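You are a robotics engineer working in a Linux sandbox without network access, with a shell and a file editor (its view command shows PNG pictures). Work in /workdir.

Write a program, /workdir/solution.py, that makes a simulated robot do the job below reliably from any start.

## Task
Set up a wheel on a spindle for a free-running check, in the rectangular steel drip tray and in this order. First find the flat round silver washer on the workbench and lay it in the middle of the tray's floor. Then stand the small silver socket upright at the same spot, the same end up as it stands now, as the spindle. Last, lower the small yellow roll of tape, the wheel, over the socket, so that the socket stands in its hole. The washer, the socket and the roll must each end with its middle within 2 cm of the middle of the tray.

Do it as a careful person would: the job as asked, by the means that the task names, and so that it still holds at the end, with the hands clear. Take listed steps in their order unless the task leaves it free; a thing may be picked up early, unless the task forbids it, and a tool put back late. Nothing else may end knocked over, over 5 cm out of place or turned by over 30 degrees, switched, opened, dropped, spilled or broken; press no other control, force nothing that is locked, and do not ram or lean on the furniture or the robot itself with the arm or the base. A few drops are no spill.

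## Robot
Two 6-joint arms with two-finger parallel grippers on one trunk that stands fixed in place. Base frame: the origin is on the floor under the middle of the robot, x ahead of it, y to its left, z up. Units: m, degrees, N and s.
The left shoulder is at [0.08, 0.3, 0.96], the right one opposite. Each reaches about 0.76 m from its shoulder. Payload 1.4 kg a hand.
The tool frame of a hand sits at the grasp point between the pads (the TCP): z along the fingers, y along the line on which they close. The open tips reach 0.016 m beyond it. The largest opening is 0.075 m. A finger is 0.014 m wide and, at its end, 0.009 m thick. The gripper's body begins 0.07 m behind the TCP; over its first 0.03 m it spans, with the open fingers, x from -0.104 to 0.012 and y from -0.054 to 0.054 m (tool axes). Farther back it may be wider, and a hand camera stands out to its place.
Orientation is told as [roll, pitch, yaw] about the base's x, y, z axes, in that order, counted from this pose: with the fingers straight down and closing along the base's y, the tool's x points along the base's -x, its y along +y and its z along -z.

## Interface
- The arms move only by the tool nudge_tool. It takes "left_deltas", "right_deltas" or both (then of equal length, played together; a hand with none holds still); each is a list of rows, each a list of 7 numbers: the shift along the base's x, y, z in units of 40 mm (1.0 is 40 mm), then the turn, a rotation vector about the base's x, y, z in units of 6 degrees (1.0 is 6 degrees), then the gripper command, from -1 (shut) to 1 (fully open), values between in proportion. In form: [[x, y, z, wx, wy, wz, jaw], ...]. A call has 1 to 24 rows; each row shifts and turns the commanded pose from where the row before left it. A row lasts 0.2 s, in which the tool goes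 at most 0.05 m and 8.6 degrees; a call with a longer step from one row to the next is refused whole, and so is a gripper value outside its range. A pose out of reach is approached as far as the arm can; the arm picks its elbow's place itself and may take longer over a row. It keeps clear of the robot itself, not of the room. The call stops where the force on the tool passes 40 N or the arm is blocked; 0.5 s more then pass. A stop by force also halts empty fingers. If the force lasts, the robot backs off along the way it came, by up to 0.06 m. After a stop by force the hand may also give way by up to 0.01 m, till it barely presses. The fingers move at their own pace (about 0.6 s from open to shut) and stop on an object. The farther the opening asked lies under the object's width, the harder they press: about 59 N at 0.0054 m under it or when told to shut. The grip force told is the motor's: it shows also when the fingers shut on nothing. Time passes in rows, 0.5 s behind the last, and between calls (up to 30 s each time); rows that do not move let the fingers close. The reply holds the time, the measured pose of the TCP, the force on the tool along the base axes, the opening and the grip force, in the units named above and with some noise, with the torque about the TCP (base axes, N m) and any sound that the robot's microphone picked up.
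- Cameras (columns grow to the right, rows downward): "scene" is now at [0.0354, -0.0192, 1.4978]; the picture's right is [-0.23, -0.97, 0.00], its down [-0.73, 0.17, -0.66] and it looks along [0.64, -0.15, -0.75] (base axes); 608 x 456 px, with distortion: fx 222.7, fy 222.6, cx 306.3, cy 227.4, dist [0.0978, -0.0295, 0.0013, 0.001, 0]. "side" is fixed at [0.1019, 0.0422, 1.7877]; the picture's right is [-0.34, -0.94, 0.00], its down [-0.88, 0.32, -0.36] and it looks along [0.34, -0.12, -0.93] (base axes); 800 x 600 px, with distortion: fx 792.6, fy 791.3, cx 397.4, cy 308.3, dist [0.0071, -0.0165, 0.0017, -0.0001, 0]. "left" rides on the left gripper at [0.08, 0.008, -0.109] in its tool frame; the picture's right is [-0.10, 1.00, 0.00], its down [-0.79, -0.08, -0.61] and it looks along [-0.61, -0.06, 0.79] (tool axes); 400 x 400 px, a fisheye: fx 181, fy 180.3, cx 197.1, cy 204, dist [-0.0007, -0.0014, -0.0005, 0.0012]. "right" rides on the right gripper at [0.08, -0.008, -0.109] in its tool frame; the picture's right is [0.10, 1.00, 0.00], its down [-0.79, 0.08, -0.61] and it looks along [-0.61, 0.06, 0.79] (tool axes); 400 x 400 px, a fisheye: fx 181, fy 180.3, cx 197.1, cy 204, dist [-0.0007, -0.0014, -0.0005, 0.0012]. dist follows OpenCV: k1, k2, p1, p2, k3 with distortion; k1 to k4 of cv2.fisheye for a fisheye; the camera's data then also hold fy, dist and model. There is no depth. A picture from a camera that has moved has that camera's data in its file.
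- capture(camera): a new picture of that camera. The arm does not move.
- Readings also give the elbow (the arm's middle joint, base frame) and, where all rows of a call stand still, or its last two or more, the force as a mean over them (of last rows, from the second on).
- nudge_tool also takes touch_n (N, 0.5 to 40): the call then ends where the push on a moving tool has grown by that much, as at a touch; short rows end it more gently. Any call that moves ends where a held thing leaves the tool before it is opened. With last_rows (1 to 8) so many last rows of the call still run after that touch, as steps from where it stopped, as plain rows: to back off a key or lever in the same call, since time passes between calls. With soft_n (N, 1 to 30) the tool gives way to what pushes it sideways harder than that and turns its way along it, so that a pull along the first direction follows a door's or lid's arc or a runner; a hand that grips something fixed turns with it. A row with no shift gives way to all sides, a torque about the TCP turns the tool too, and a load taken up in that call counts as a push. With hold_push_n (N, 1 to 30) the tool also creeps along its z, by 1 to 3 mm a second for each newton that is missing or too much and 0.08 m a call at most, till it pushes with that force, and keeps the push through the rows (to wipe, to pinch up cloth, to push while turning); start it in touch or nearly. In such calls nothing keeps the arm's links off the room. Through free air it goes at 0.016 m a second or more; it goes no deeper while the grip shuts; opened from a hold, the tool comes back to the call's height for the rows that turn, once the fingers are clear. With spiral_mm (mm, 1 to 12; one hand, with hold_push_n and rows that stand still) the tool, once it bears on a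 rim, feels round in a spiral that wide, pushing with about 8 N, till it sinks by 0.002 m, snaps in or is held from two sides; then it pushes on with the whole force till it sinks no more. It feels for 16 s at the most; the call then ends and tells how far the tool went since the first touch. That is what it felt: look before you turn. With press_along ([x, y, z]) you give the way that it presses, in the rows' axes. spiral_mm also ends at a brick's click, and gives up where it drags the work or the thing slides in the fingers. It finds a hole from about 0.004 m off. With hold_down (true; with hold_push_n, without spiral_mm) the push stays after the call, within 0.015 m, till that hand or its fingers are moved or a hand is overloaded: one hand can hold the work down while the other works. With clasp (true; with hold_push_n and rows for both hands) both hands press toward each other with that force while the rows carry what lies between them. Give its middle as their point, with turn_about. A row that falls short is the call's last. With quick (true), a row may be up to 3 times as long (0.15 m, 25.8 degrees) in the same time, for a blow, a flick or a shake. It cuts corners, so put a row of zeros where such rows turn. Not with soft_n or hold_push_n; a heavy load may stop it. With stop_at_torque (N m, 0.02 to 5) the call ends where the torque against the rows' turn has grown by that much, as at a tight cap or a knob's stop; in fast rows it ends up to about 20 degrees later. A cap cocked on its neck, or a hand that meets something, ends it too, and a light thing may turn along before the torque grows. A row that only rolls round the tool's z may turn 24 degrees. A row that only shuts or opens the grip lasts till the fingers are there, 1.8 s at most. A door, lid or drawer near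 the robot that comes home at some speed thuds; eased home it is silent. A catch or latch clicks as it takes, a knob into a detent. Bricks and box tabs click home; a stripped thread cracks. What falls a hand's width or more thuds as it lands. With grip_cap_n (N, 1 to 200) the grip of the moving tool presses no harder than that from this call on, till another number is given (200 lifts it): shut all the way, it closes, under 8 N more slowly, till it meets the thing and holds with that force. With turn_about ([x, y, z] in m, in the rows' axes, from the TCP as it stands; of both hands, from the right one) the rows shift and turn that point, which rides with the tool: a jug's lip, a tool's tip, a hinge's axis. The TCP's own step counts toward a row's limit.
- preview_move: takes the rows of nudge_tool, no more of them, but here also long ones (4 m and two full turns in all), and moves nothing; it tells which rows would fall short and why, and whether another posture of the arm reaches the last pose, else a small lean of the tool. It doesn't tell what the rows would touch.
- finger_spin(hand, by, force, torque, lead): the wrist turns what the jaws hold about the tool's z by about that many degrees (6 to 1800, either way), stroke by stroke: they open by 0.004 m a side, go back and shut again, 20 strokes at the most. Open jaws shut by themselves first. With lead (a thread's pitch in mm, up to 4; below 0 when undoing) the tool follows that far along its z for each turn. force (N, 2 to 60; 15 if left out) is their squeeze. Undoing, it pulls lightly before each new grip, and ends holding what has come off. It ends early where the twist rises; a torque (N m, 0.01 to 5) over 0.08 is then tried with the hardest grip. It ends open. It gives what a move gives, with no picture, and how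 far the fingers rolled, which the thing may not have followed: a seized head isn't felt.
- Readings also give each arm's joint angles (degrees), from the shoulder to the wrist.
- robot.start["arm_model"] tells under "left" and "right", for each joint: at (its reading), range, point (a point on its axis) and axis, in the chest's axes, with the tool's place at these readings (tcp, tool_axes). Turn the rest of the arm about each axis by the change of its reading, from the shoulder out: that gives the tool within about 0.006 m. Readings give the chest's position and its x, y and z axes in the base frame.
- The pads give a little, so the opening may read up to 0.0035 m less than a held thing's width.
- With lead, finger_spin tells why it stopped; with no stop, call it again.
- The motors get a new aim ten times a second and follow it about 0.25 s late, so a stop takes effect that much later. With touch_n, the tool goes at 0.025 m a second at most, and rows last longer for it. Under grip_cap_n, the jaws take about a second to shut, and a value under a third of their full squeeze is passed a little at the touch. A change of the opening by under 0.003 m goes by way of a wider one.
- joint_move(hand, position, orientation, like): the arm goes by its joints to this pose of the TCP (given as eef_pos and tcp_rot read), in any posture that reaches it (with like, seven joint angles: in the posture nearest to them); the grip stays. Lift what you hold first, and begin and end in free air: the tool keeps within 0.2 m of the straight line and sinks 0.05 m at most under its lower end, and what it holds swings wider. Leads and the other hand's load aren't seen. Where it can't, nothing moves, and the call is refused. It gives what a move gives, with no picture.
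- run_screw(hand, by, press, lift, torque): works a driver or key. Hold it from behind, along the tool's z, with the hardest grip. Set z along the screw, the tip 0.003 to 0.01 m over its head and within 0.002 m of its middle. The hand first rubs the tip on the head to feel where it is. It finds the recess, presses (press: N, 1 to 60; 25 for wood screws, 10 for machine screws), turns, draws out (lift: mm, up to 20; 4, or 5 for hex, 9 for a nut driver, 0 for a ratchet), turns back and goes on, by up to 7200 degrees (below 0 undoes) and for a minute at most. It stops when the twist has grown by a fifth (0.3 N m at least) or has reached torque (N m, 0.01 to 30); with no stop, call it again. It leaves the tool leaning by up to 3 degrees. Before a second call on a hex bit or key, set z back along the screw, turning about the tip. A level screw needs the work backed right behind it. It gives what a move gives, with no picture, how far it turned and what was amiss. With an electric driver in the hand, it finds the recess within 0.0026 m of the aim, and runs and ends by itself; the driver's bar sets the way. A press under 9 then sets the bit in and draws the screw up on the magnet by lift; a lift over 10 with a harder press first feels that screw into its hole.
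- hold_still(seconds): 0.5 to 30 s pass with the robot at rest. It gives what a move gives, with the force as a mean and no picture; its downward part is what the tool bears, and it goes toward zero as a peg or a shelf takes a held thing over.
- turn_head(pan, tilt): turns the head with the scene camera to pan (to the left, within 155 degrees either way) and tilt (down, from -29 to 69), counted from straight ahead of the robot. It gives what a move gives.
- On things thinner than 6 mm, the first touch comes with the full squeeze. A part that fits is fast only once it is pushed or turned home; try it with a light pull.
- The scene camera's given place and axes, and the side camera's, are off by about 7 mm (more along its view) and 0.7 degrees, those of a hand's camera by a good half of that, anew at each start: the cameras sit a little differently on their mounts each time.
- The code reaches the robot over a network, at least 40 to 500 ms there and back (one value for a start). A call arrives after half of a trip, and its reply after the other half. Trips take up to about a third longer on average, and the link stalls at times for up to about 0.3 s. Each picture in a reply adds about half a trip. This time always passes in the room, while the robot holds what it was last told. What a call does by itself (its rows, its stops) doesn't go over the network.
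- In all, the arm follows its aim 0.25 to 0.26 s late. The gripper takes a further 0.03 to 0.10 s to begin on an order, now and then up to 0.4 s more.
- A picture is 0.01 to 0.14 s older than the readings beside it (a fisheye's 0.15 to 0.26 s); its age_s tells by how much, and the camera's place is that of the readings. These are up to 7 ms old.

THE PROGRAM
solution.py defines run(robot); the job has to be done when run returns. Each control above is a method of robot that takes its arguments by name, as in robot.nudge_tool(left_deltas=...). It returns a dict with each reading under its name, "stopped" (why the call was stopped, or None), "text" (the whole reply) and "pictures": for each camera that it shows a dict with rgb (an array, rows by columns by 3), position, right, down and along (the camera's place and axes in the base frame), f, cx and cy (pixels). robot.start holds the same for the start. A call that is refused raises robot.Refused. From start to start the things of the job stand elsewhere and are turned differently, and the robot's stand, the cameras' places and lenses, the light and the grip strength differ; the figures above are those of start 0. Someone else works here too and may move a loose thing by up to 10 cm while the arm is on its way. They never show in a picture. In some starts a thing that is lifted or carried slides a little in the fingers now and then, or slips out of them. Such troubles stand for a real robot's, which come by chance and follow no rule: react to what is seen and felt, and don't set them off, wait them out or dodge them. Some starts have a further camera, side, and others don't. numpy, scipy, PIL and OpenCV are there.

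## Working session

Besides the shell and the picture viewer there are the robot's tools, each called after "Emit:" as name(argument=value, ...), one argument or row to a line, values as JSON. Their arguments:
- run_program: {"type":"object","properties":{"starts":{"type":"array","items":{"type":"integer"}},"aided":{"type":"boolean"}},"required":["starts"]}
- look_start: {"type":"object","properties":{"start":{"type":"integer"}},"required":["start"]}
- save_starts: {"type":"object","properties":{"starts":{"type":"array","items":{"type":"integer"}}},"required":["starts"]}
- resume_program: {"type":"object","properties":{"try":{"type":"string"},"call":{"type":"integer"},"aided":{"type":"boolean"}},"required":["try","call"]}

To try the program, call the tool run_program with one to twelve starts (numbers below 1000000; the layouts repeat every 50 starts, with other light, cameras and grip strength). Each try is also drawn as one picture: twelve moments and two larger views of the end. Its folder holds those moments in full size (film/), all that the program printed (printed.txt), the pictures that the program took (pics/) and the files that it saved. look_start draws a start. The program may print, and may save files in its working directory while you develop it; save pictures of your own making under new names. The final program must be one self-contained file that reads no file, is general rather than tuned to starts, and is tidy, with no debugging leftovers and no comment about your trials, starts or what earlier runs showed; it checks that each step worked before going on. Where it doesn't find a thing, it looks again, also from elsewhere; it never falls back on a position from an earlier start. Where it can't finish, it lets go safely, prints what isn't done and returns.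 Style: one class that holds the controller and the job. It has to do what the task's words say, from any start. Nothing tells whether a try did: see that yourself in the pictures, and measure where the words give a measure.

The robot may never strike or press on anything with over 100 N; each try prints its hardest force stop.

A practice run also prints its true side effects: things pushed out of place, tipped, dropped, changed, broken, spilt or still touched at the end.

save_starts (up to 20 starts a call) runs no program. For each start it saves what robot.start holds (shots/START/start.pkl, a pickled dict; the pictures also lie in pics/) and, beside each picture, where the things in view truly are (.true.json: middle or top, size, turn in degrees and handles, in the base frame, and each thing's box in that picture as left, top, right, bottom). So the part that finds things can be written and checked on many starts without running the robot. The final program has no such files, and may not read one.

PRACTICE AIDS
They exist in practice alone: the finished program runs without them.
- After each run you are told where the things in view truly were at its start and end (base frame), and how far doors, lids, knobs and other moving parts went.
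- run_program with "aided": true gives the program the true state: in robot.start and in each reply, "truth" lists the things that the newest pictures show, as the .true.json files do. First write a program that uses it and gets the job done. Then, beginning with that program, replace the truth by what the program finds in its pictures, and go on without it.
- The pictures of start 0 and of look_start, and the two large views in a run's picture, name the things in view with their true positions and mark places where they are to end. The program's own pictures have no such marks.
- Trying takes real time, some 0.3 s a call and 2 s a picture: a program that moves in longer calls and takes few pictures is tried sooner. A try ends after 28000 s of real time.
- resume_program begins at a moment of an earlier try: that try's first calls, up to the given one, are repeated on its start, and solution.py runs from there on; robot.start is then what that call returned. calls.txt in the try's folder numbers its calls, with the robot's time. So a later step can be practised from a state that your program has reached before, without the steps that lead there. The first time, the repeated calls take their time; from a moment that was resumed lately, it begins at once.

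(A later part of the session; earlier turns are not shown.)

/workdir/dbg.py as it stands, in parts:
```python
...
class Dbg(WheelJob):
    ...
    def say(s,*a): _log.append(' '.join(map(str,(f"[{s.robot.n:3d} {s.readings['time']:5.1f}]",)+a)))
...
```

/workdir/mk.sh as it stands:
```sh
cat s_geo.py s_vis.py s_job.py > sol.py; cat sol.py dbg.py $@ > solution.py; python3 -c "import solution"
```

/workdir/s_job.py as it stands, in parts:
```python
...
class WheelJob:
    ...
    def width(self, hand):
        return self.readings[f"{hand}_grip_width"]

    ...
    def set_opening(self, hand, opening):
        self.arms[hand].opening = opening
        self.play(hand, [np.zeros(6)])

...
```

```bash
cd /workdir && cat dbg.py && cat sv.py && cat geo.py
```

```text
# ================= development layer =================
import pickle as _pk, traceback as _tb, copy as _cp
np.set_printoptions(precision=1,suppress=True,linewidth=220,sign=' ',floatmode='fixed')
_TN={'washer':'washer','socket':'socket','tape':'insulating tape'}
class _Rob:
    def __init__(s,r): s.r=r; s.start=r.start; s.Refused=r.Refused; s.truth=None; s.shots=[]; s.job=None; s.n=0; s.last={}
    def __getattr__(s,k):
        f=getattr(s.r,k)
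        def g(**a):
            s.n+=1; r=f(**a)
            if k=='capture':
                s.truth=r.get('truth')
                for t in s.truth or []: s.last[t['name']]=t
                s.shots.append(dict(cam=a['camera'],pic=r['pictures'][a['camera']],st={k:v for k,v in s.job.readings.items() if k not in('pictures','truth','arm_model')},truth=s.truth,call=s.n,tag=s.job.tag,before=s.job.snap()))
            elif 'sound' in r.get('text',''): print('   SOUND',[l for l in r['text'].split('\n') if 'sound' in l])
            return r
        return g
class Dbg(WheelJob):
    ROUNDS=16
    tag=''
    def snap(s): return _cp.deepcopy(dict(arms=s.arms,tray=s.tray,spots=s.spots,held=s.held))
    def say(s,*a): _log.append(' '.join(map(str,(f"[{s.robot.n:3d} {s.readings['time']:5.1f}]",)+a)))
    def terr(s,name,spot):
        t=[t for t in s.robot.truth or [] if t['name']==_TN[name]]; tr=s.robot.last.get('drip tray')
        if not t or tr is None or spot is None: return ''
        t=t[0]; a=np.radians(tr['yaw']); b=bearing(s.tray.rotation[:,0]); d=(b-a+np.pi/2)%np.pi-np.pi/2
        p=yaw_matrix(d)@(np.array(t['centre'])-PARTS[name].height/2*UP-[*tr.get('top',tr.get('centre'))[:2],.85])+s.tray.centre
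        return f"err {(spot-p)*1e3} tilt {t.get('tilt')}"
    def survey(s):
        s.tag='survey'; super().survey(); s.say('survey tray',s.tray.centre*1e3,np.degrees(bearing(s.tray.rotation[:,0])).round(1))
        for n,p in s.spots.items(): s.say('   ',n,None if p is None else p*1e3,s.terr(n,p))
    def look(s,h):
        v=super().look(h); a=s.arms[h]; s.robot.shots[-1]['after']=s.snap(); f=_last.get('track_tray'); _last['track_tray']=None
        s.say(f'look#{len(s.robot.shots)-1}',h,'tcp',s.pose(h)[0]*1e3,'bias',a.bias*1e3,'twist',np.degrees(rotvec_of(a.twist)),f'w {s.width(h)*1e3:.1f} lens {a.lens_support:.2f}',f'tray {f.support:.2f} {f.shown:.2f}' if f else ''); return v
    def spot_in(s,v,n,within,*a,**k):
        p=super().spot_in(v,n,within,*a,**k); f=_last['fit_part']
        s.say(f'    {n} r{within} sc {f.score:.2f} sup {f.support:.2f} shown {f.shown:.2f}','NONE' if p is None else '',f.centre*1e3,s.terr(n,f.centre)); return p
    def check_hold(s,v):
        super().check_hold(v); f=_last['fit_part']
        s.say(f'    held sc {f.score:.2f} sup {f.support:.2f} off',s.held.offset*1e3,'tilt',np.degrees(f.change[3:5]),s.terr(s.held.name,s.held_spot()))
    def route(s,n,t):
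        r=super().route(n,t); hd=lambda A:np.degrees(bearing(np.cross(A[:,1],UP)))
        s.say(f'route {n} {r.hand} lean {np.degrees(r.lean):.0f} head {hd(r.pick_axes):.0f} {hd(r.put_axes):.0f}','tray' if r.into_tray else f'RELAY {r.spot*1e3}'); return r
    def step(s,h,t,A):
        p=s.pose(h)[0]; super().step(h,t,A); q,Q=s.pose(h)
        _steps.append((s.robot.n,h,t-p,q-t,rotvec_of(Q@A.T),s.readings[h+'_contact_force'],s.tag))
    def sink(s,h,t,A,b=0.):
        k=len(_steps); r=super().sink(h,t,A,b); s.say(f'  sink pressed {r*1e3:.1f} at',(s.pose(h)[0]-t)*1e3,'F',s.readings[h+'_contact_force'],'short',np.array([x[3][2] for x in _steps[k:]])*1e3); return r
    def play(s,h,rows):
        b=s.reading(h)
        try: super().play(h,rows)
        finally: _plays.append((s.robot.n,h,np.array(rows),b,s.reading(h),s.readings[h+'_contact_force'],s.readings[h+'_torque'],s.readings['stopped'],s.tag))
    def touch_down(s,h):
        b=s.arms[h].bias[2]; super().touch_down(h); s.say(f'  touch: bias z by {(s.arms[h].bias[2]-b)*1e3:.1f}')
    def pick(s,n,*a): s.tag='pick '+n; super().pick(n,*a)
    def put(s,*a): s.tag='put '+s.held.name; super().put(*a)
    def level(s,h): s.tag='level'; super().level(h)
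_log=[]; _print=print
def print(*a): _print(*a); _log.append(' '.join(map(str,a)))
_last={}; _steps=[]; _plays=[]
def _wrap(n):
    f=globals()[n]
    def g(*a,**k): _last[n]=f(*a,**k); return _last[n]
    globals()[n]=g
for _n in('track_tray','fit_part'): _wrap(_n)
def run(robot):
    r=_Rob(robot); j=Dbg(r); r.job=j
    try: j.run()
    except Exception: print(_tb.format_exc())
    finally: open('log.txt','w').write('\n'.join(_log)); _pk.dump(dict(shots=r.shots,steps=_steps,plays=_plays),open('shots.pkl','wb')); print('calls',r.n,'time',j.readings['time'])
# sv.py run half ids... : crops around the fingertips (or id:cx:cy)
import pickle,sys,cv2,numpy as np,glob
def shots(r): return pickle.load(open(glob.glob(f'runs/{r}*/shots.pkl')[0],'rb'))
if __name__=='__main__':
    sh=shots(sys.argv[1])['shots']; h=int(sys.argv[2]); ims=[]; S=320
    for a in sys.argv[3:]:
        i,cx,cy=(list(map(int,a.split(':')))+[198,200 if h>150 else 175])[:3]; s=sh[i]
        im=cv2.resize(cv2.getRectSubPix(s['pic']['rgb'],(2*h,2*h),(cx-.5,cy-.5)),(S,S),interpolation=cv2.INTER_CUBIC)
        cv2.putText(im,f"{i} {s['tag']}",(3,14),0,0.5,(255,0,0),1); ims.append(im)
    n=min(5,len(ims))
    while len(ims)%n: ims.append(ims[0]*0)
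    cv2.imwrite('v/a.png',np.vstack([np.hstack(ims[i:i+n]) for i in range(0,len(ims),n)])[...,::-1])
import numpy as np, cv2, pickle, json
from scipy.spatial.transform import Rotation as Rot
def project(c,P,R=None,pos=None):
    if R is None: R=np.array([c['right'],c['down'],c['along']])
    if pos is None: pos=np.array(c['position'])
    q=(np.asarray(P,float)-pos)@R.T
    d=np.array(c['dist'])
    if c['model']=='fisheye':
        r=np.hypot(q[...,0],q[...,1])+1e-12
        th=np.arctan2(r,q[...,2]); t2=th*th
        td=th*(1+t2*(d[0]+t2*(d[1]+t2*(d[2]+t2*d[3]))))
        x=q[...,0]/r*td; y=q[...,1]/r*td
    else:
        a=q[...,0]/q[...,2]; b=q[...,1]/q[...,2]; r2=a*a+b*b
        k=1+r2*(d[0]+r2*(d[1]+r2*d[4]))
        x=a*k+2*d[2]*a*b+d[3]*(r2+2*a*a); y=b*k+d[2]*(r2+2*b*b)+2*d[3]*a*b
    return np.stack([c['f']*x+c['cx'],c['fy']*y+c['cy']],-1)
def load(s): return pickle.load(open(f'shots/{s}/start.pkl','rb'))
def truth(s,cam): return json.load(open(f'shots/{s}/pics/000_{cam}.true.json'))['things']
from scipy.optimize import least_squares
def corners(t):
    s=np.array(t['size'])/2; a=np.radians(t['yaw'])
    Rz=Rot.from_euler('z',a).as_matrix()
    return np.array(t['centre'])+np.array([[i,j,k] for i in(-1,1) for j in(-1,1) for k in(-1,1)])*s@Rz.T
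def truepose(c,things,verbose=False):
    R0=np.array([c['right'],c['down'],c['along']]); p0=np.array(c['position'])
    ts=[t for t in things if 'box' in t and 'size' in t and len(t['size'])==3 and t.get('tilt',0)==0]
    def res(x):
        R=R0@Rot.from_rotvec(x[:3]).as_matrix().T; o=[]
        for t in ts:
            uv=project(c,corners(t),R,p0+x[3:])
            o+=list(np.r_[uv.min(0),uv.max(0)]-t['box'])
        return np.r_[o,x[3:]*20,x[:3]*2]
    r=least_squares(res,np.zeros(6),loss='soft_l1',f_scale=0.5)
    return r.x,np.median(np.abs(r.fun[:-6])) if ts else 9,len(ts)
def rrect(a,b,r,z,n=6,m=12):
    P=[]
    cs=[(a-r,b-r,0),(-a+r,b-r,90),(-a+r,-b+r,180),(a-r,-b+r,270)]
    for i,(x,y,a0) in enumerate(cs):
        t=np.radians(a0+np.linspace(0,90,n)); arc=np.c_[x+r*np.cos(t),y+r*np.sin(t)]
        x2,y2,a2=cs[(i+1)%4]; nx=np.array([x2+r*np.cos(np.radians(a2)),y2+r*np.sin(np.radians(a2))])
        P+=list(arc)+list(np.linspace(arc[-1],nx,m+2)[1:-1])
    P=np.array(P); return np.c_[P,np.full(len(P),z)]
def place(P,c,yaw): return P@Rot.from_euler('z',yaw,degrees=True).as_matrix().T+[c[0],c[1],0]
def thing(ts,n):
    for t in ts:
        if t['name']==n: return t
def draw(im,uv,col,k=1,closed=True):
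    cv2.polylines(im,[np.round(((uv+.5)*k-.5)*8).astype(np.int32)],closed,col,1,cv2.LINE_AA,3)
```

```bash
cd /workdir && ls runs; cat runs/008_start10*/log.txt
```

```text
003_start0
004_start0
004_start19
005_start0
006_start19
007_start10
008_start0
008_start10
008_start15
008_start19
[  6   8.9] survey tray [480.7 -20.2 850.0] 112.0
[  6   8.9]     washer [ 541.0 -341.0  850.0] err [ 0.3 -3.8  0.2] tilt 0
[  6   8.9]     socket [ 460.0  262.0  850.0] err [ 3.3  0.2  0.0] tilt 0
[  6   8.9]     tape [ 538.0  241.0  850.0] err [ 3.3  2.2  0.5] tilt 0
[  6   8.9] route washer right lean 24 head -5 54 tray
[  8  19.8] look#1 right tcp [463.6 -41.3 975.4] bias [ 7.0 -1.1  5.4] twist [ 3.8 -2.1 -1.4] w 75.0 lens 0.68 tray 0.89 0.92
[  8  19.8] route washer right lean 28 head -5 44 tray
[ 11  25.0] look#2 right tcp [ 534.5 -339.8  947.1] bias [ 7.0 -1.1  5.4] twist [ 3.8 -2.1 -1.4] w 38.3 lens 0.72 tray 0.85 0.26
[ 11  25.0]     washer r0.04 sc 0.66 sup 0.76 shown 1.00  [ 544.0 -332.5  850.0] err [ 3.4  4.7  0.3] tilt 0
[ 13  27.5] look#3 right tcp [ 540.4 -332.9  884.4] bias [ 7.0 -1.1  5.4] twist [ 3.8 -2.1 -1.4] w 38.3 lens 0.89 tray 0.74 0.19
[ 13  27.5]     washer r0.012 sc 0.69 sup 0.72 shown 1.00  [ 544.7 -331.3  850.0] err [ 4.0  5.9  0.3] tilt 0
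[ 17  33.1]   sink pressed 5.6 at [-0.3  0.1  5.4] F [0.5, -0.4, 7.8] short [ 0.4  2.8  2.8]
[ 17  33.1]   touch: bias z by -5.4
[ 18  33.1] look#4 right tcp [ 539.9 -330.8  864.9] bias [ 7.0 -1.1 -0.0] twist [ 3.8 -2.1 -1.4] w 38.3 lens 0.89 
[ 18  33.1]     washer r0.012 sc 0.57 sup 0.54 shown 1.00  [ 536.8 -332.5  850.0] err [-3.9  4.7  0.2] tilt 0
[ 27  44.3]   sink pressed 5.7 at [ 0.6 -0.1 -0.2] F [0.1, 0.0, 6.4] short [ 1.3 -0.6 -0.1  2.8  2.9]
[ 27  44.3]   touch: bias z by 0.2
[ 28  44.3] look#5 right tcp [ 532.9 -332.2  864.9] bias [ 7.0 -1.1  0.2] twist [ 3.8 -2.1 -1.4] w 38.3 lens 0.89 
[ 28  44.3]     washer r0.012 sc 0.64 sup 0.71 shown 1.00  [ 537.2 -333.0  849.9] err [-3.5  4.2  0.2] tilt 0
[ 31  47.2] look#6 right tcp [ 533.1 -333.6  935.2] bias [ 7.0 -1.1  0.2] twist [ 3.8 -2.1 -1.4] w 0.0 lens 0.89 tray 0.86 0.27
Setback: the washer is not in the fingers.
[ 32  49.0] route washer right lean 28 head -4 44 tray
[ 34  49.8] look#7 right tcp [ 533.1 -333.6  937.4] bias [ 7.0 -1.1  0.2] twist [ 3.8 -2.1 -1.4] w 38.0 lens 0.89 tray 0.87 0.27
[ 34  49.8]     washer r0.04 sc 0.64 sup 0.81 shown 1.00  [ 553.9 -332.1  850.0] err [-0.8  5.1  0.3] tilt 0
Setback: the washer lies elsewhere, so the move is planned anew.
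[ 34  49.8] route washer right lean 28 head -4 44 tray
[ 37  52.8] look#8 right tcp [ 548.9 -331.3  938.7] bias [ 7.0 -1.1  0.2] twist [ 3.8 -2.1 -1.4] w 38.0 lens 0.89 tray 0.87 0.24
[ 37  52.8]     washer r0.04 sc 0.68 sup 0.80 shown 1.00  [ 553.4 -331.3  850.0] err [-1.3  5.9  0.3] tilt 0
[ 39  55.2] look#9 right tcp [ 550.7 -331.1  881.4] bias [ 7.0 -1.1  0.2] twist [ 3.8 -2.1 -1.4] w 38.0 lens 0.89 tray 0.71 0.19
[ 39  55.2]     washer r0.012 sc 0.64 sup 0.75 shown 1.00  [ 552.7 -331.5  850.0] err [-2.0  5.7  0.2] tilt 0
[ 44  62.0]   sink pressed 5.7 at [ 0.2  0.4  0.1] F [-5.0, 0.3, 4.0] short [-1.4 -0.8  2.9  2.8]
[ 44  62.0]   touch: bias z by -0.1
[ 45  62.0] look#10 right tcp [ 548.4 -330.8  864.9] bias [ 7.0 -1.1  0.1] twist [ 3.8 -2.1 -1.4] w 38.0 lens 0.89 
[ 45  62.0]     washer r0.012 sc 0.59 sup 0.69 shown 1.00  [ 551.3 -331.4  850.0] err [-3.4  5.8  0.2] tilt 0
[ 48  64.9] look#11 right tcp [ 548.3 -332.2  933.2] bias [ 7.0 -1.1  0.1] twist [ 3.8 -2.1 -1.4] w 21.8 lens 0.89 tray 0.89 0.23
[ 48  64.9]     held sc 0.38 sup 0.57 off [ 4.1 -0.0 14.3] tilt [ 0.2  0.1] err [-2.5  6.7  0.9] tilt 1
[ 48  64.9] route washer right lean 28 head -4 44 tray
[ 50  68.8] look#12 right tcp [480.2 -19.2 947.0] bias [ 7.9 -1.0  3.2] twist [ 4.0 -1.7 -1.6] w 21.8 lens 0.89 tray 0.83 0.73
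[ 50  68.8]     held sc 0.33 sup 0.51 off [ 4.1 -0.0 14.3] tilt [ 0.1 -0.3] err [-3.4 -1.9  3.7] tilt 1
[ 52  71.3] look#13 right tcp [477.4 -19.2 887.9] bias [ 6.9  2.1  4.6] twist [ 3.6 -1.5 -1.7] w 21.8 lens 0.89 tray 0.73 0.65
[ 52  71.3]     held sc 0.31 sup 0.44 off [ 4.1 -0.0 14.3] tilt [-0.1  0.0] err [-3.2 -0.8  4.7] tilt 1
[ 54  73.3] look#14 right tcp [476.5 -21.1 881.8] bias [ 6.0  2.5  3.7] twist [ 3.6 -1.3 -1.7] w 21.8 lens 0.89 tray 0.71 0.65
[ 54  73.3]     held sc 0.40 sup 0.46 off [ 4.1 -0.0 14.3] tilt [-0.1  0.3] err [-4.1  0.2  4.5] tilt 1
[ 58  78.9]   sink pressed 5.8 at [ 2.5  1.3  3.2] F [-3.4, -2.0, 1.9] short [-1.1  0.9  2.9  2.9]
[ 60  79.8] look#15 right tcp [478.5 -22.4 872.0] bias [ 6.0  2.5  3.7] twist [ 3.6 -1.3 -1.7] w 21.8 lens 0.89 
[ 60  79.8]     held sc 0.49 sup 0.66 off [ 4.5 -0.0 14.6] tilt [-0.4  0.4] err [-4.0 -0.2  3.3] tilt 0
[ 63  82.6] look#16 right tcp [476.0 -25.9 935.5] bias [ 6.8  0.7  2.7] twist [ 3.9 -1.4 -1.8] w 37.6 lens 0.89 tray 0.85 0.76
[ 63  82.6]     washer r0.012 sc 0.52 sup 0.63 shown 1.00  [484.8 -18.5 854.0] err [ 0.1  1.7  0.3] tilt 0
[ 63  82.6] route socket left lean 28 head -5 -37 tray
[ 66  93.3] look#17 left tcp [ 448.7   12.3  972.4] bias [ 5.6  2.6 -1.2] twist [-0.9  1.1  0.4] w 74.8 lens 0.75 tray 0.90 0.90
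[ 66  93.3] route socket left lean 28 head -5 -37 tray
[ 69  98.1] look#18 left tcp [ 454.6  259.5  951.3] bias [ 3.6 -2.2  1.0] twist [-0.6  1.1  0.2] w 35.9 lens 0.86 tray 0.87 0.61
[ 69  98.1]     socket r0.04 sc 0.68 sup 0.55 shown 1.00  [ 457.4  266.2  850.0] err [ 0.7  4.3  0.0] tilt 0
[ 71 100.5] look#19 left tcp [ 452.8  268.9  906.7] bias [ 3.0 -1.4  1.0] twist [-0.4  0.9  0.3] w 35.9 lens 0.86 tray 0.87 0.58
[ 71 100.5]     socket r0.012 sc 0.67 sup 0.72 shown 1.00  [ 457.4  266.9  850.2] err [ 0.7  5.1  0.2] tilt 0
[ 76 107.3]   sink pressed 0.0 at [-0.9 -0.6  0.4] F [-1.0, -0.1, 1.9] short [-1.6 -2.1 -1.2 -0.1]
[ 77 107.3] look#20 left tcp [ 451.1  266.8  870.6] bias [ 2.1 -1.3 -0.4] twist [-0.1  0.9  0.3] w 35.9 lens 0.86 tray 0.91 0.56
[ 77 107.3]     socket r0.012 sc 0.54 sup 0.62 shown 1.00  [ 455.6  266.8  850.3] err [-1.1  5.0  0.3] tilt 0
[ 80 110.6] look#21 left tcp [ 452.1  266.3  941.7] bias [ 3.4 -2.3  0.5] twist [-0.4  0.9  0.2] w 15.8 lens 0.86 tray 0.88 0.61
[ 80 110.6]     held sc 0.31 sup 0.65 off [  4.9   0.0  19.6] tilt [-0.1  0.1] err [ 1.1  4.0  1.0] tilt 1
[ 80 110.6] route socket left lean 28 head -5 -37 tray
[ 82 114.3] look#22 left tcp [484.7 -10.1 950.7] bias [ 6.1  1.8 -2.7] twist [-0.8  1.2  0.4] w 15.8 lens 0.86 tray 0.85 0.64
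[ 82 114.3]     held sc 0.33 sup 0.77 off [  4.9   0.0  19.4] tilt [ 0.3  0.0] err [ 1.9  1.6  0.3] tilt 1
[ 82 114.3]     washer r0.012 sc 0.87 sup 0.72 shown 1.00  [484.7 -19.0 854.0] err [ 0.0  1.2  0.2] tilt 0
[ 85 117.8] look#23 left tcp [480.8 -15.4 888.2] bias [ 6.3  2.3 -4.3] twist [-1.0  1.5  0.5] w 16.0 lens 0.86 tray 0.83 0.51
[ 85 117.8]     held sc 0.40 sup 0.78 off [  4.8   0.0  19.3] tilt [ 0.0  0.1] err [ 0.9  1.1 -0.1] tilt 1
[ 89 123.8]   sink pressed 5.7 at [ 1.4 -1.1 -1.4] F [-3.3, 2.3, 3.2] short [-3.3 -1.0  3.0  2.7]
[ 91 124.6] look#24 left tcp [481.3 -15.9 875.2] bias [ 5.7  2.7 -3.9] twist [-1.1  1.4  0.6] w 16.0 lens 0.86 tray 0.86 0.47
[ 91 124.6]     held sc 0.26 sup 0.60 off [  4.8   0.0  19.3] tilt [-0.2 -0.1] err [ 0.7  1.3 -1.0] tilt 2
[ 94 129.1] look#25 left tcp [480.0 -16.1 935.7] bias [ 6.0  1.2 -3.9] twist [-1.1  1.3  0.5] w 36.0 lens 0.86 tray 0.86 0.61
[ 94 129.1]     socket r0.012 sc 0.63 sup 0.83 shown 1.00  [485.7 -20.6 856.5] err [ 0.1  0.6 -0.5] tilt 0
[ 94 129.1] route tape left lean 28 head -7 -37 tray
[ 97 134.0] look#26 left tcp [ 531.5  238.6  949.0] bias [ 5.6 -3.7  0.6] twist [-0.6  1.1  0.3] w 75.0 lens 0.86 tray 0.90 0.49
[ 97 134.0]     tape r0.04 sc 0.77 sup 0.55 shown 1.00  [ 536.8  242.1  850.4] err [ 2.2  3.3  0.9] tilt 0
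[ 99 136.4] look#27 left tcp [ 532.8  242.2  900.4] bias [ 4.9 -3.8  0.8] twist [-0.5  1.0  0.3] w 75.0 lens 0.86 tray 0.89 0.46
[ 99 136.4]     tape r0.012 sc 0.77 sup 0.62 shown 1.00  [ 535.8  242.9  851.0] err [ 1.1  4.1  1.5] tilt 0
[104 143.4]   sink pressed 0.0 at [ 0.3  0.2  0.3] F [0.3, 0.2, 4.4] short [-3.8 -0.1 -0.7  1.1]
[105 143.4] look#28 left tcp [ 531.4  243.7  869.5] bias [ 4.6 -3.7  0.1] twist [-0.4  0.9  0.2] w 75.0 lens 0.86 tray 0.82 0.42
[105 143.4]     tape r0.012 sc 0.72 sup 0.69 shown 0.96  [ 534.9  241.9  851.1] err [ 0.2  3.1  1.6] tilt 0
[108 147.4] look#29 left tcp [ 532.5  243.5  936.7] bias [ 5.6 -3.7  0.1] twist [-0.6  1.0  0.3] w 60.0 lens 0.86 tray 0.90 0.48
[108 147.4]     held sc 0.59 sup 0.59 off [ 5.5 -0.0 17.9] tilt [ 0.2  0.2] err [ 1.3  2.3  2.8] tilt 1
[108 147.4] route tape left lean 28 head -7 -37 tray
[110 151.4] look#30 left tcp [483.4 -13.4 946.0] bias [ 6.2 -0.7 -3.1] twist [-1.1  1.2  0.6] w 60.0 lens 0.86 tray 0.87 0.50
[110 151.4]     held sc 0.53 sup 0.65 off [ 5.2 -0.0 17.8] tilt [-0.1 -0.4] err [-0.2 -0.3  1.3] tilt 0
[110 151.4]     socket r0.012 sc 0.62 sup 0.79 shown 0.96  [485.9 -22.0 856.5] err [ 0.2 -0.8 -0.5] tilt 0
[112 154.0] look#31 left tcp [481.8 -18.9 916.5] bias [ 6.8 -0.8 -3.5] twist [-1.3  1.2  0.6] w 60.0 lens 0.86 tray 0.88 0.56
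[112 154.0]     held sc 0.46 sup 0.62 off [ 5.0 -0.0 18.7] tilt [-0.4 -0.3] err [ 0.6 -1.2  0.2] tilt 1
[120 164.8]   sink pressed 5.7 at [ 1.3 -0.6 -0.2] F [2.7, -3.0, 7.5] short [-2.5  1.1 -0.8 -0.9 -0.9  0.8  2.9  2.8]
[122 165.6] look#32 left tcp [481.0 -19.4 872.3] bias [ 4.9 -1.6 -4.2] twist [-1.3  1.2  0.7] w 60.0 lens 0.86 tray 0.85 0.36
[122 165.6]     held sc 0.40 sup 0.65 off [  5.4   0.0  18.5] tilt [-0.4 -0.6] err [-0.5 -0.6 -1.1] tilt 0
[125 169.3] look#33 left tcp [480.4 -19.3 939.1] bias [ 5.7 -0.9 -3.9] twist [-1.2  1.2  0.6] w 74.8 lens 0.86 tray 0.85 0.65
[125 169.3]     tape r0.012 sc 0.77 sup 0.57 shown 1.00  [484.3 -20.5 854.2] err [-0.3  0.7  0.7] tilt 0
```

```bash
cd /workdir && cat runs/008_start0*/log.txt; ls runs/008_start0*
```

```text
[  6   9.0] survey tray [ 470.1 -105.4  850.0] 83.3
[  6   9.0]     washer [ 499.0 -323.0  850.0] err [-0.1 -3.7  0.2] tilt 0
[  6   9.0]     socket [ 577.0  163.0  850.0] err [ 7.3  2.0  0.0] tilt 0
[  6   9.0]     tape [ 457.0  187.0  850.0] err [ 3.4  5.5  0.5] tilt 0
[  6   9.0] route washer right lean 20 head -3 25 tray
[  9  20.2] look#1 right tcp [ 440.7 -118.5  973.6] bias [-3.9 -0.5  2.2] twist [-1.2 -0.9 -1.3] w 74.9 lens 0.76 tray 0.87 0.89
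[  9  20.2] route washer right lean 20 head -3 25 tray
[ 12  24.6] look#2 right tcp [ 497.2 -324.0  941.6] bias [-3.5 -0.7  2.0] twist [-1.8 -1.4 -1.3] w 38.0 lens 0.76 tray 0.90 0.51
[ 12  24.6]     washer r0.04 sc 0.62 sup 0.65 shown 1.00  [ 498.8 -320.4  850.0] err [-0.3 -1.1  0.3] tilt 0
[ 14  26.9] look#3 right tcp [ 500.1 -321.1  883.3] bias [-1.8 -1.7  1.7] twist [-1.7 -1.3 -1.1] w 38.0 lens 0.76 tray 0.91 0.42
[ 14  26.9]     washer r0.012 sc 0.70 sup 0.70 shown 1.00  [ 499.5 -319.2  850.0] err [ 0.4  0.1  0.3] tilt 0
[ 19  33.4]   sink pressed 5.6 at [ 0.0 -0.2  2.2] F [2.4, -0.3, 6.4] short [ 0.3 -0.7  2.7  2.9]
[ 19  33.4]   touch: bias z by -2.2
[ 20  33.4] look#4 right tcp [ 497.1 -318.9  867.7] bias [-1.0 -1.4  1.8] twist [-1.6 -1.1 -1.0] w 37.9 lens 0.76 tray 0.92 0.39
[ 20  33.4]     washer r0.012 sc 0.77 sup 0.74 shown 1.00  [ 499.9 -318.9  850.0] err [ 0.8  0.4  0.2] tilt 0
[ 23  36.6] look#5 right tcp [ 497.8 -318.9  934.2] bias [-1.9 -1.0  0.4] twist [-1.8 -1.4 -1.2] w 22.1 lens 0.76 tray 0.91 0.51
[ 23  36.6]     held sc 0.59 sup 0.83 off [  3.1   0.0  17.5] tilt [-0.3  0.2] err [ 0.8  0.3 -1.0] tilt 1
[ 23  36.6] route washer right lean 20 head -2 25 tray
[ 25  40.1] look#6 right tcp [ 464.4 -105.1  946.4] bias [-4.2 -0.6  0.2] twist [-1.5 -1.1 -1.4] w 22.1 lens 0.76 tray 0.88 0.74
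[ 25  40.1]     held sc 0.38 sup 0.64 off [  3.2   0.0  17.6] tilt [-0.1  0.0] err [-1.0  0.5 -0.0] tilt 1
[ 27  42.3] look#7 right tcp [ 469.0 -105.8  887.0] bias [-3.1  0.6  1.8] twist [-1.3 -1.1 -1.7] w 22.0 lens 0.76 tray 0.82 0.58
[ 27  42.3]     held sc 0.29 sup 0.53 off [  3.2   0.0  17.6] tilt [-0.1  0.3] err [ 1.7  0.8  2.6] tilt 1
[ 31  47.8]   sink pressed 5.5 at [ 1.4  1.0  1.6] F [2.2, 1.1, 4.8] short [-2.3 -0.2  2.6  2.9]
[ 33  48.5] look#8 right tcp [ 468.7 -106.6  872.0] bias [-3.0 -0.1  0.4] twist [-1.3 -1.0 -1.6] w 22.0 lens 0.76 tray 0.79 0.52
[ 33  48.5]     held sc 0.60 sup 0.61 off [  3.4   0.0  17.8] tilt [ 0.1 -0.1] err [ 0.3  0.2  0.4] tilt 1
[ 36  51.8] look#9 right tcp [ 467.1 -106.8  943.7] bias [-3.8 -0.4  0.7] twist [-1.3 -0.9 -1.5] w 37.7 lens 0.76 tray 0.89 0.75
[ 36  51.8]     washer r0.012 sc 0.71 sup 0.68 shown 1.00  [ 472.6 -105.4  854.0] err [ 0.6 -0.0  0.2] tilt 0
[ 36  51.8] route socket left lean 40 head -35 -24 tray
[ 39  62.3] look#10 left tcp [399.1 -35.7 972.4] bias [-5.4  1.0  0.1] twist [-2.3 -0.7 -3.8] w 74.8 lens 0.68 tray 0.93 0.88
[ 39  62.3] route socket left lean 40 head -35 -24 tray
[ 42  66.8] look#11 left tcp [ 565.4  166.9  948.8] bias [-9.3 -0.2  2.1] twist [-1.6  0.2 -3.8] w 35.8 lens 0.75 tray 0.87 0.67
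[ 42  66.8]     socket r0.04 sc 0.76 sup 0.69 shown 1.00  [ 568.3  161.5  850.1] err [-1.5  0.5  0.1] tilt 0
[ 45  70.1] look#12 left tcp [ 562.1  165.1  901.2] bias [-9.4  0.7  1.1] twist [-1.4  0.1 -3.9] w 35.8 lens 0.87 tray 0.70 0.66
[ 45  70.1]     socket r0.012 sc 0.51 sup 0.71 shown 1.00  [ 568.5  160.4  849.9] err [-1.3 -0.7 -0.1] tilt 0
[ 47  73.0]   sink pressed 0.0 at [-1.6 -0.1 -0.9] F [0.4, 0.4, 2.2] short [-8.7 -7.6]
[ 48  73.0] look#13 left tcp [ 561.8  163.8  869.2] bias [-9.4  0.7  1.1] twist [-1.4  0.1 -3.9] w 35.8 lens 0.87 
[ 48  73.0]     socket r0.012 sc 0.65 sup 0.76 shown 1.00  [ 567.7  160.0  850.5] err [-2.0 -1.0  0.5] tilt 0
[ 51  75.7] look#14 left tcp [ 563.2  165.7  932.5] bias [-7.2  2.5  1.3] twist [-1.4  0.2 -3.8] w 17.7 lens 0.87 tray 0.78 0.66
[ 51  75.7]     held sc 0.24 sup 0.71 off [  6.4   0.0  18.9] tilt [ 0.3  0.1] err [-0.1  0.8  1.7] tilt 2
[ 51  75.7] route socket left lean 40 head -35 -24 tray
[ 53  79.3] look#15 left tcp [ 466.8 -107.4  952.3] bias [-6.5 -1.4  0.9] twist [-1.3 -0.7 -3.2] w 17.7 lens 0.87 tray 0.86 0.80
[ 53  79.3]     held sc 0.32 sup 0.66 off [  6.5   0.0  19.0] tilt [-0.0  0.1] err [ 0.5 -0.1  1.6] tilt 1
[ 53  79.3]     washer r0.012 sc 0.41 sup 0.45 shown 1.00  [ 473.3 -108.1  854.0] err [ 1.3 -2.7  0.2] tilt 0
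[ 55  82.0] look#16 left tcp [ 468.2 -106.1  890.9] bias [-6.5 -1.4  0.9] twist [-1.3 -0.7 -3.2] w 17.7 lens 0.87 
[ 55  82.0]     held sc 0.42 sup 0.78 off [  6.3   0.0  18.9] tilt [ 0.1  0.1] err [ 1.7  0.4  1.2] tilt 1
[ 58  85.7]   sink pressed 5.2 at [ 2.6 -2.6  1.0] F [-0.7, -0.3, 2.6] short [-6.1  2.2  3.0]
[ 60  86.5] look#17 left tcp [ 468.4 -107.1  876.2] bias [-6.5 -1.4  0.9] twist [-1.3 -0.7 -3.2] w 17.4 lens 0.87 
[ 60  86.5]     held sc 0.31 sup 0.32 off [  6.3   0.0  18.9] tilt [ 0.0  0.1] err [ 1.1  0.1  0.6] tilt 1
[ 63  89.2] look#18 left tcp [ 466.6 -105.3  938.6] bias [-7.2 -2.0 -0.1] twist [-1.3 -1.0 -3.2] w 36.4 lens 0.87 tray 0.88 0.82
[ 63  89.2]     socket r0.012 sc 0.69 sup 0.91 shown 1.00  [ 475.6 -110.4  856.4] err [ 1.5 -0.0 -0.6] tilt 0
[ 63  89.2] route tape left lean 36 head -16 -25 tray
[ 67  94.9] look#19 left tcp [ 453.0  191.5  944.1] bias [-5.1 -0.2  1.1] twist [-1.3 -1.0 -3.7] w 74.9 lens 0.87 tray 0.88 0.79
[ 67  94.9]     tape r0.04 sc 0.60 sup 0.71 shown 1.00  [ 455.6  181.2  849.7] err [ 2.0 -0.3  0.2] tilt 0
[ 69  97.0] look#20 left tcp [ 448.9  182.3  894.6] bias [-5.1 -0.1  1.9] twist [-1.3 -0.9 -3.8] w 74.9 lens 0.87 tray 0.87 0.61
[ 69  97.0]     tape r0.012 sc 0.74 sup 0.82 shown 1.00  [ 455.6  181.3  849.6] err [ 1.9 -0.2  0.1] tilt 0
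[ 73 102.3]   sink pressed 0.0 at [ 0.5 -0.1 -0.1] F [0.7, 1.1, 4.2] short [-4.1 -4.0  0.4]
[ 74 102.3] look#21 left tcp [ 450.7  182.6  867.8] bias [-5.1 -0.1  1.9] twist [-1.3 -0.9 -3.8] w 74.8 lens 0.87 
[ 74 102.3]     tape r0.012 sc 0.72 sup 0.78 shown 1.00  [ 455.5  181.3  850.0] err [ 1.9 -0.1  0.5] tilt 0
[ 77 105.5] look#22 left tcp [ 449.4  183.0  936.4] bias [-5.8  0.2  1.4] twist [-1.4 -1.0 -3.8] w 59.9 lens 0.87 tray 0.91 0.81
[ 77 105.5]     held sc 0.57 sup 0.64 off [  5.8   0.0  17.6] tilt [-0.0 -0.3] err [ 1.9  0.1  0.2] tilt 1
[ 77 105.5] route tape left lean 36 head -17 -25 tray
[ 79 109.2] look#23 left tcp [ 469.7 -109.2  949.0] bias [-5.6 -1.4  0.8] twist [-1.4 -0.8 -3.3] w 59.9 lens 0.87 tray 0.88 0.67
[ 79 109.2]     held sc 0.45 sup 0.68 off [  5.9   0.0  17.6] tilt [-0.8 -0.9] err [ 0.6 -1.1  0.8] tilt 0
[ 79 109.2]     socket r0.012 sc 0.62 sup 0.84 shown 1.00  [ 475.0 -110.9  856.5] err [ 1.0 -0.5 -0.5] tilt 0
[ 82 112.5] look#24 left tcp [ 468.8 -106.9  913.6] bias [-6.5 -1.5 -0.8] twist [-1.4 -0.7 -3.2] w 59.9 lens 0.87 tray 0.89 0.66
[ 82 112.5]     held sc 0.52 sup 0.60 off [  6.3   0.0  19.1] tilt [ 0.2  0.7] err [ 1.3 -1.0 -0.1] tilt 0
[ 90 122.7]   sink pressed 5.7 at [ 1.0 -0.8 -1.5] F [-1.9, 1.2, 0.7] short [ 0.5  3.6 -2.8 -0.1 -2.3  0.4  3.0  2.7]
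[ 92 123.5] look#25 left tcp [ 468.8 -106.7  871.7] bias [-6.5 -1.5 -0.8] twist [-1.4 -0.7 -3.2] w 59.9 lens 0.87 
[ 92 123.5]     held sc 0.22 sup 0.38 off [  6.3   0.0  19.1] tilt [-0.3 -0.6] err [ 1.3 -0.8 -2.0] tilt 0
[ 95 126.2] look#26 left tcp [ 469.7 -108.5  951.6] bias [-6.3 -2.5  0.8] twist [-1.4 -0.9 -3.2] w 74.6 lens 0.87 tray 0.87 0.81
[ 95 126.2]     tape r0.012 sc 0.74 sup 0.51 shown 1.00  [ 473.7 -109.1  853.9] err [ 0.6 -0.6  0.4] tilt 0calls.txt
film
film.png
log.txt
pics
printed.txt
shots.pkl
solution.py
```

```bash
cd /workdir && python3 sv.py 008_start10 60 2 3 4 5 6 7 9 10 11 15 && cat runs/008_start10/calls.txt | sed -n 15,35p | cut -c1-200
```

```text
15 30.7 s nudge_tool
16 31.9 s nudge_tool
17 33.1 s nudge_tool
18 33.2 s capture
19 34.6 s nudge_tool
20 35.8 s nudge_tool
21 37.0 s nudge_tool
22 38.2 s nudge_tool
23 39.4 s nudge_tool
24 40.7 s nudge_tool
25 41.9 s nudge_tool
26 43.1 s nudge_tool
27 44.3 s nudge_tool
28 44.4 s capture
29 45.6 s nudge_tool
30 47.2 s nudge_tool
31 47.4 s capture
32 49.0 s nudge_tool
33 49.8 s nudge_tool
34 49.9 s capture
35 51.6 s nudge_tool
```

View /workdir/v/a.png

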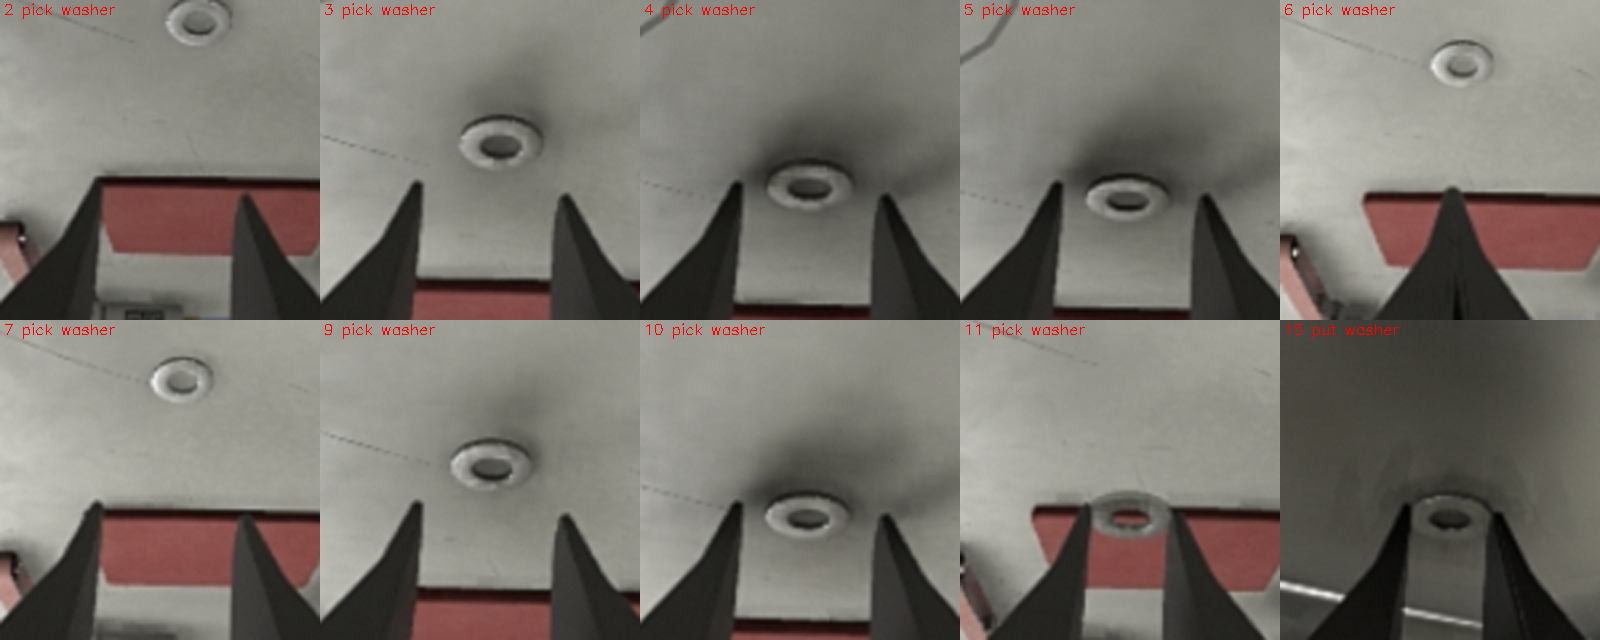

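```bash
cd /workdir && python3 - <<'E'
s=open('dbg.py').read()
s=s.replace("    def touch_down(s,h):","""    def set_opening(s,h,o):
        super().set_opening(h,o)
        if o==0: s.say(f'  shut: w {s.width(h)*1e3:.1f} F {s.readings[h+"_gripper_force"]}')
    def touch_down(s,h):""")
s=s.replace("ROUNDS=16","ROUNDS=22")
open('dbg.py','w').write(s)
E
sh mk.sh; cat summ.py | head -30
```

```text
import pickle, json, glob, os
for s in sorted(int(x) for x in os.listdir('shots')):
    d=pickle.load(open(f'shots/{s}/start.pkl','rb'))
    T={}
    for f in glob.glob(f'shots/{s}/pics/*.true.json'):
        for t in json.load(open(f))['things']:
            if 'centre' in t: T.setdefault((t['name'],tuple(t['centre'])),t)
    o=''
    for n in ['washer','socket','insulating tape','drip tray']:
        for k,t in T.items():
            if k[0]==n: o+=f" {n[:4]} {t['centre']} {t['size']}"+(f" y{t['yaw']}" if n=='drip tray' else '')
    print(s,list(d['pictures']),d['head pan, tilt'],d['left_eef_pos'],d['right_eef_pos'],d['chest position'],d['pictures']['scene']['f'])
    print('   ',o)
    print('   ',sorted(set(k[0] for k in T)-{'washer','socket','insulating tape','drip tray'}))
```

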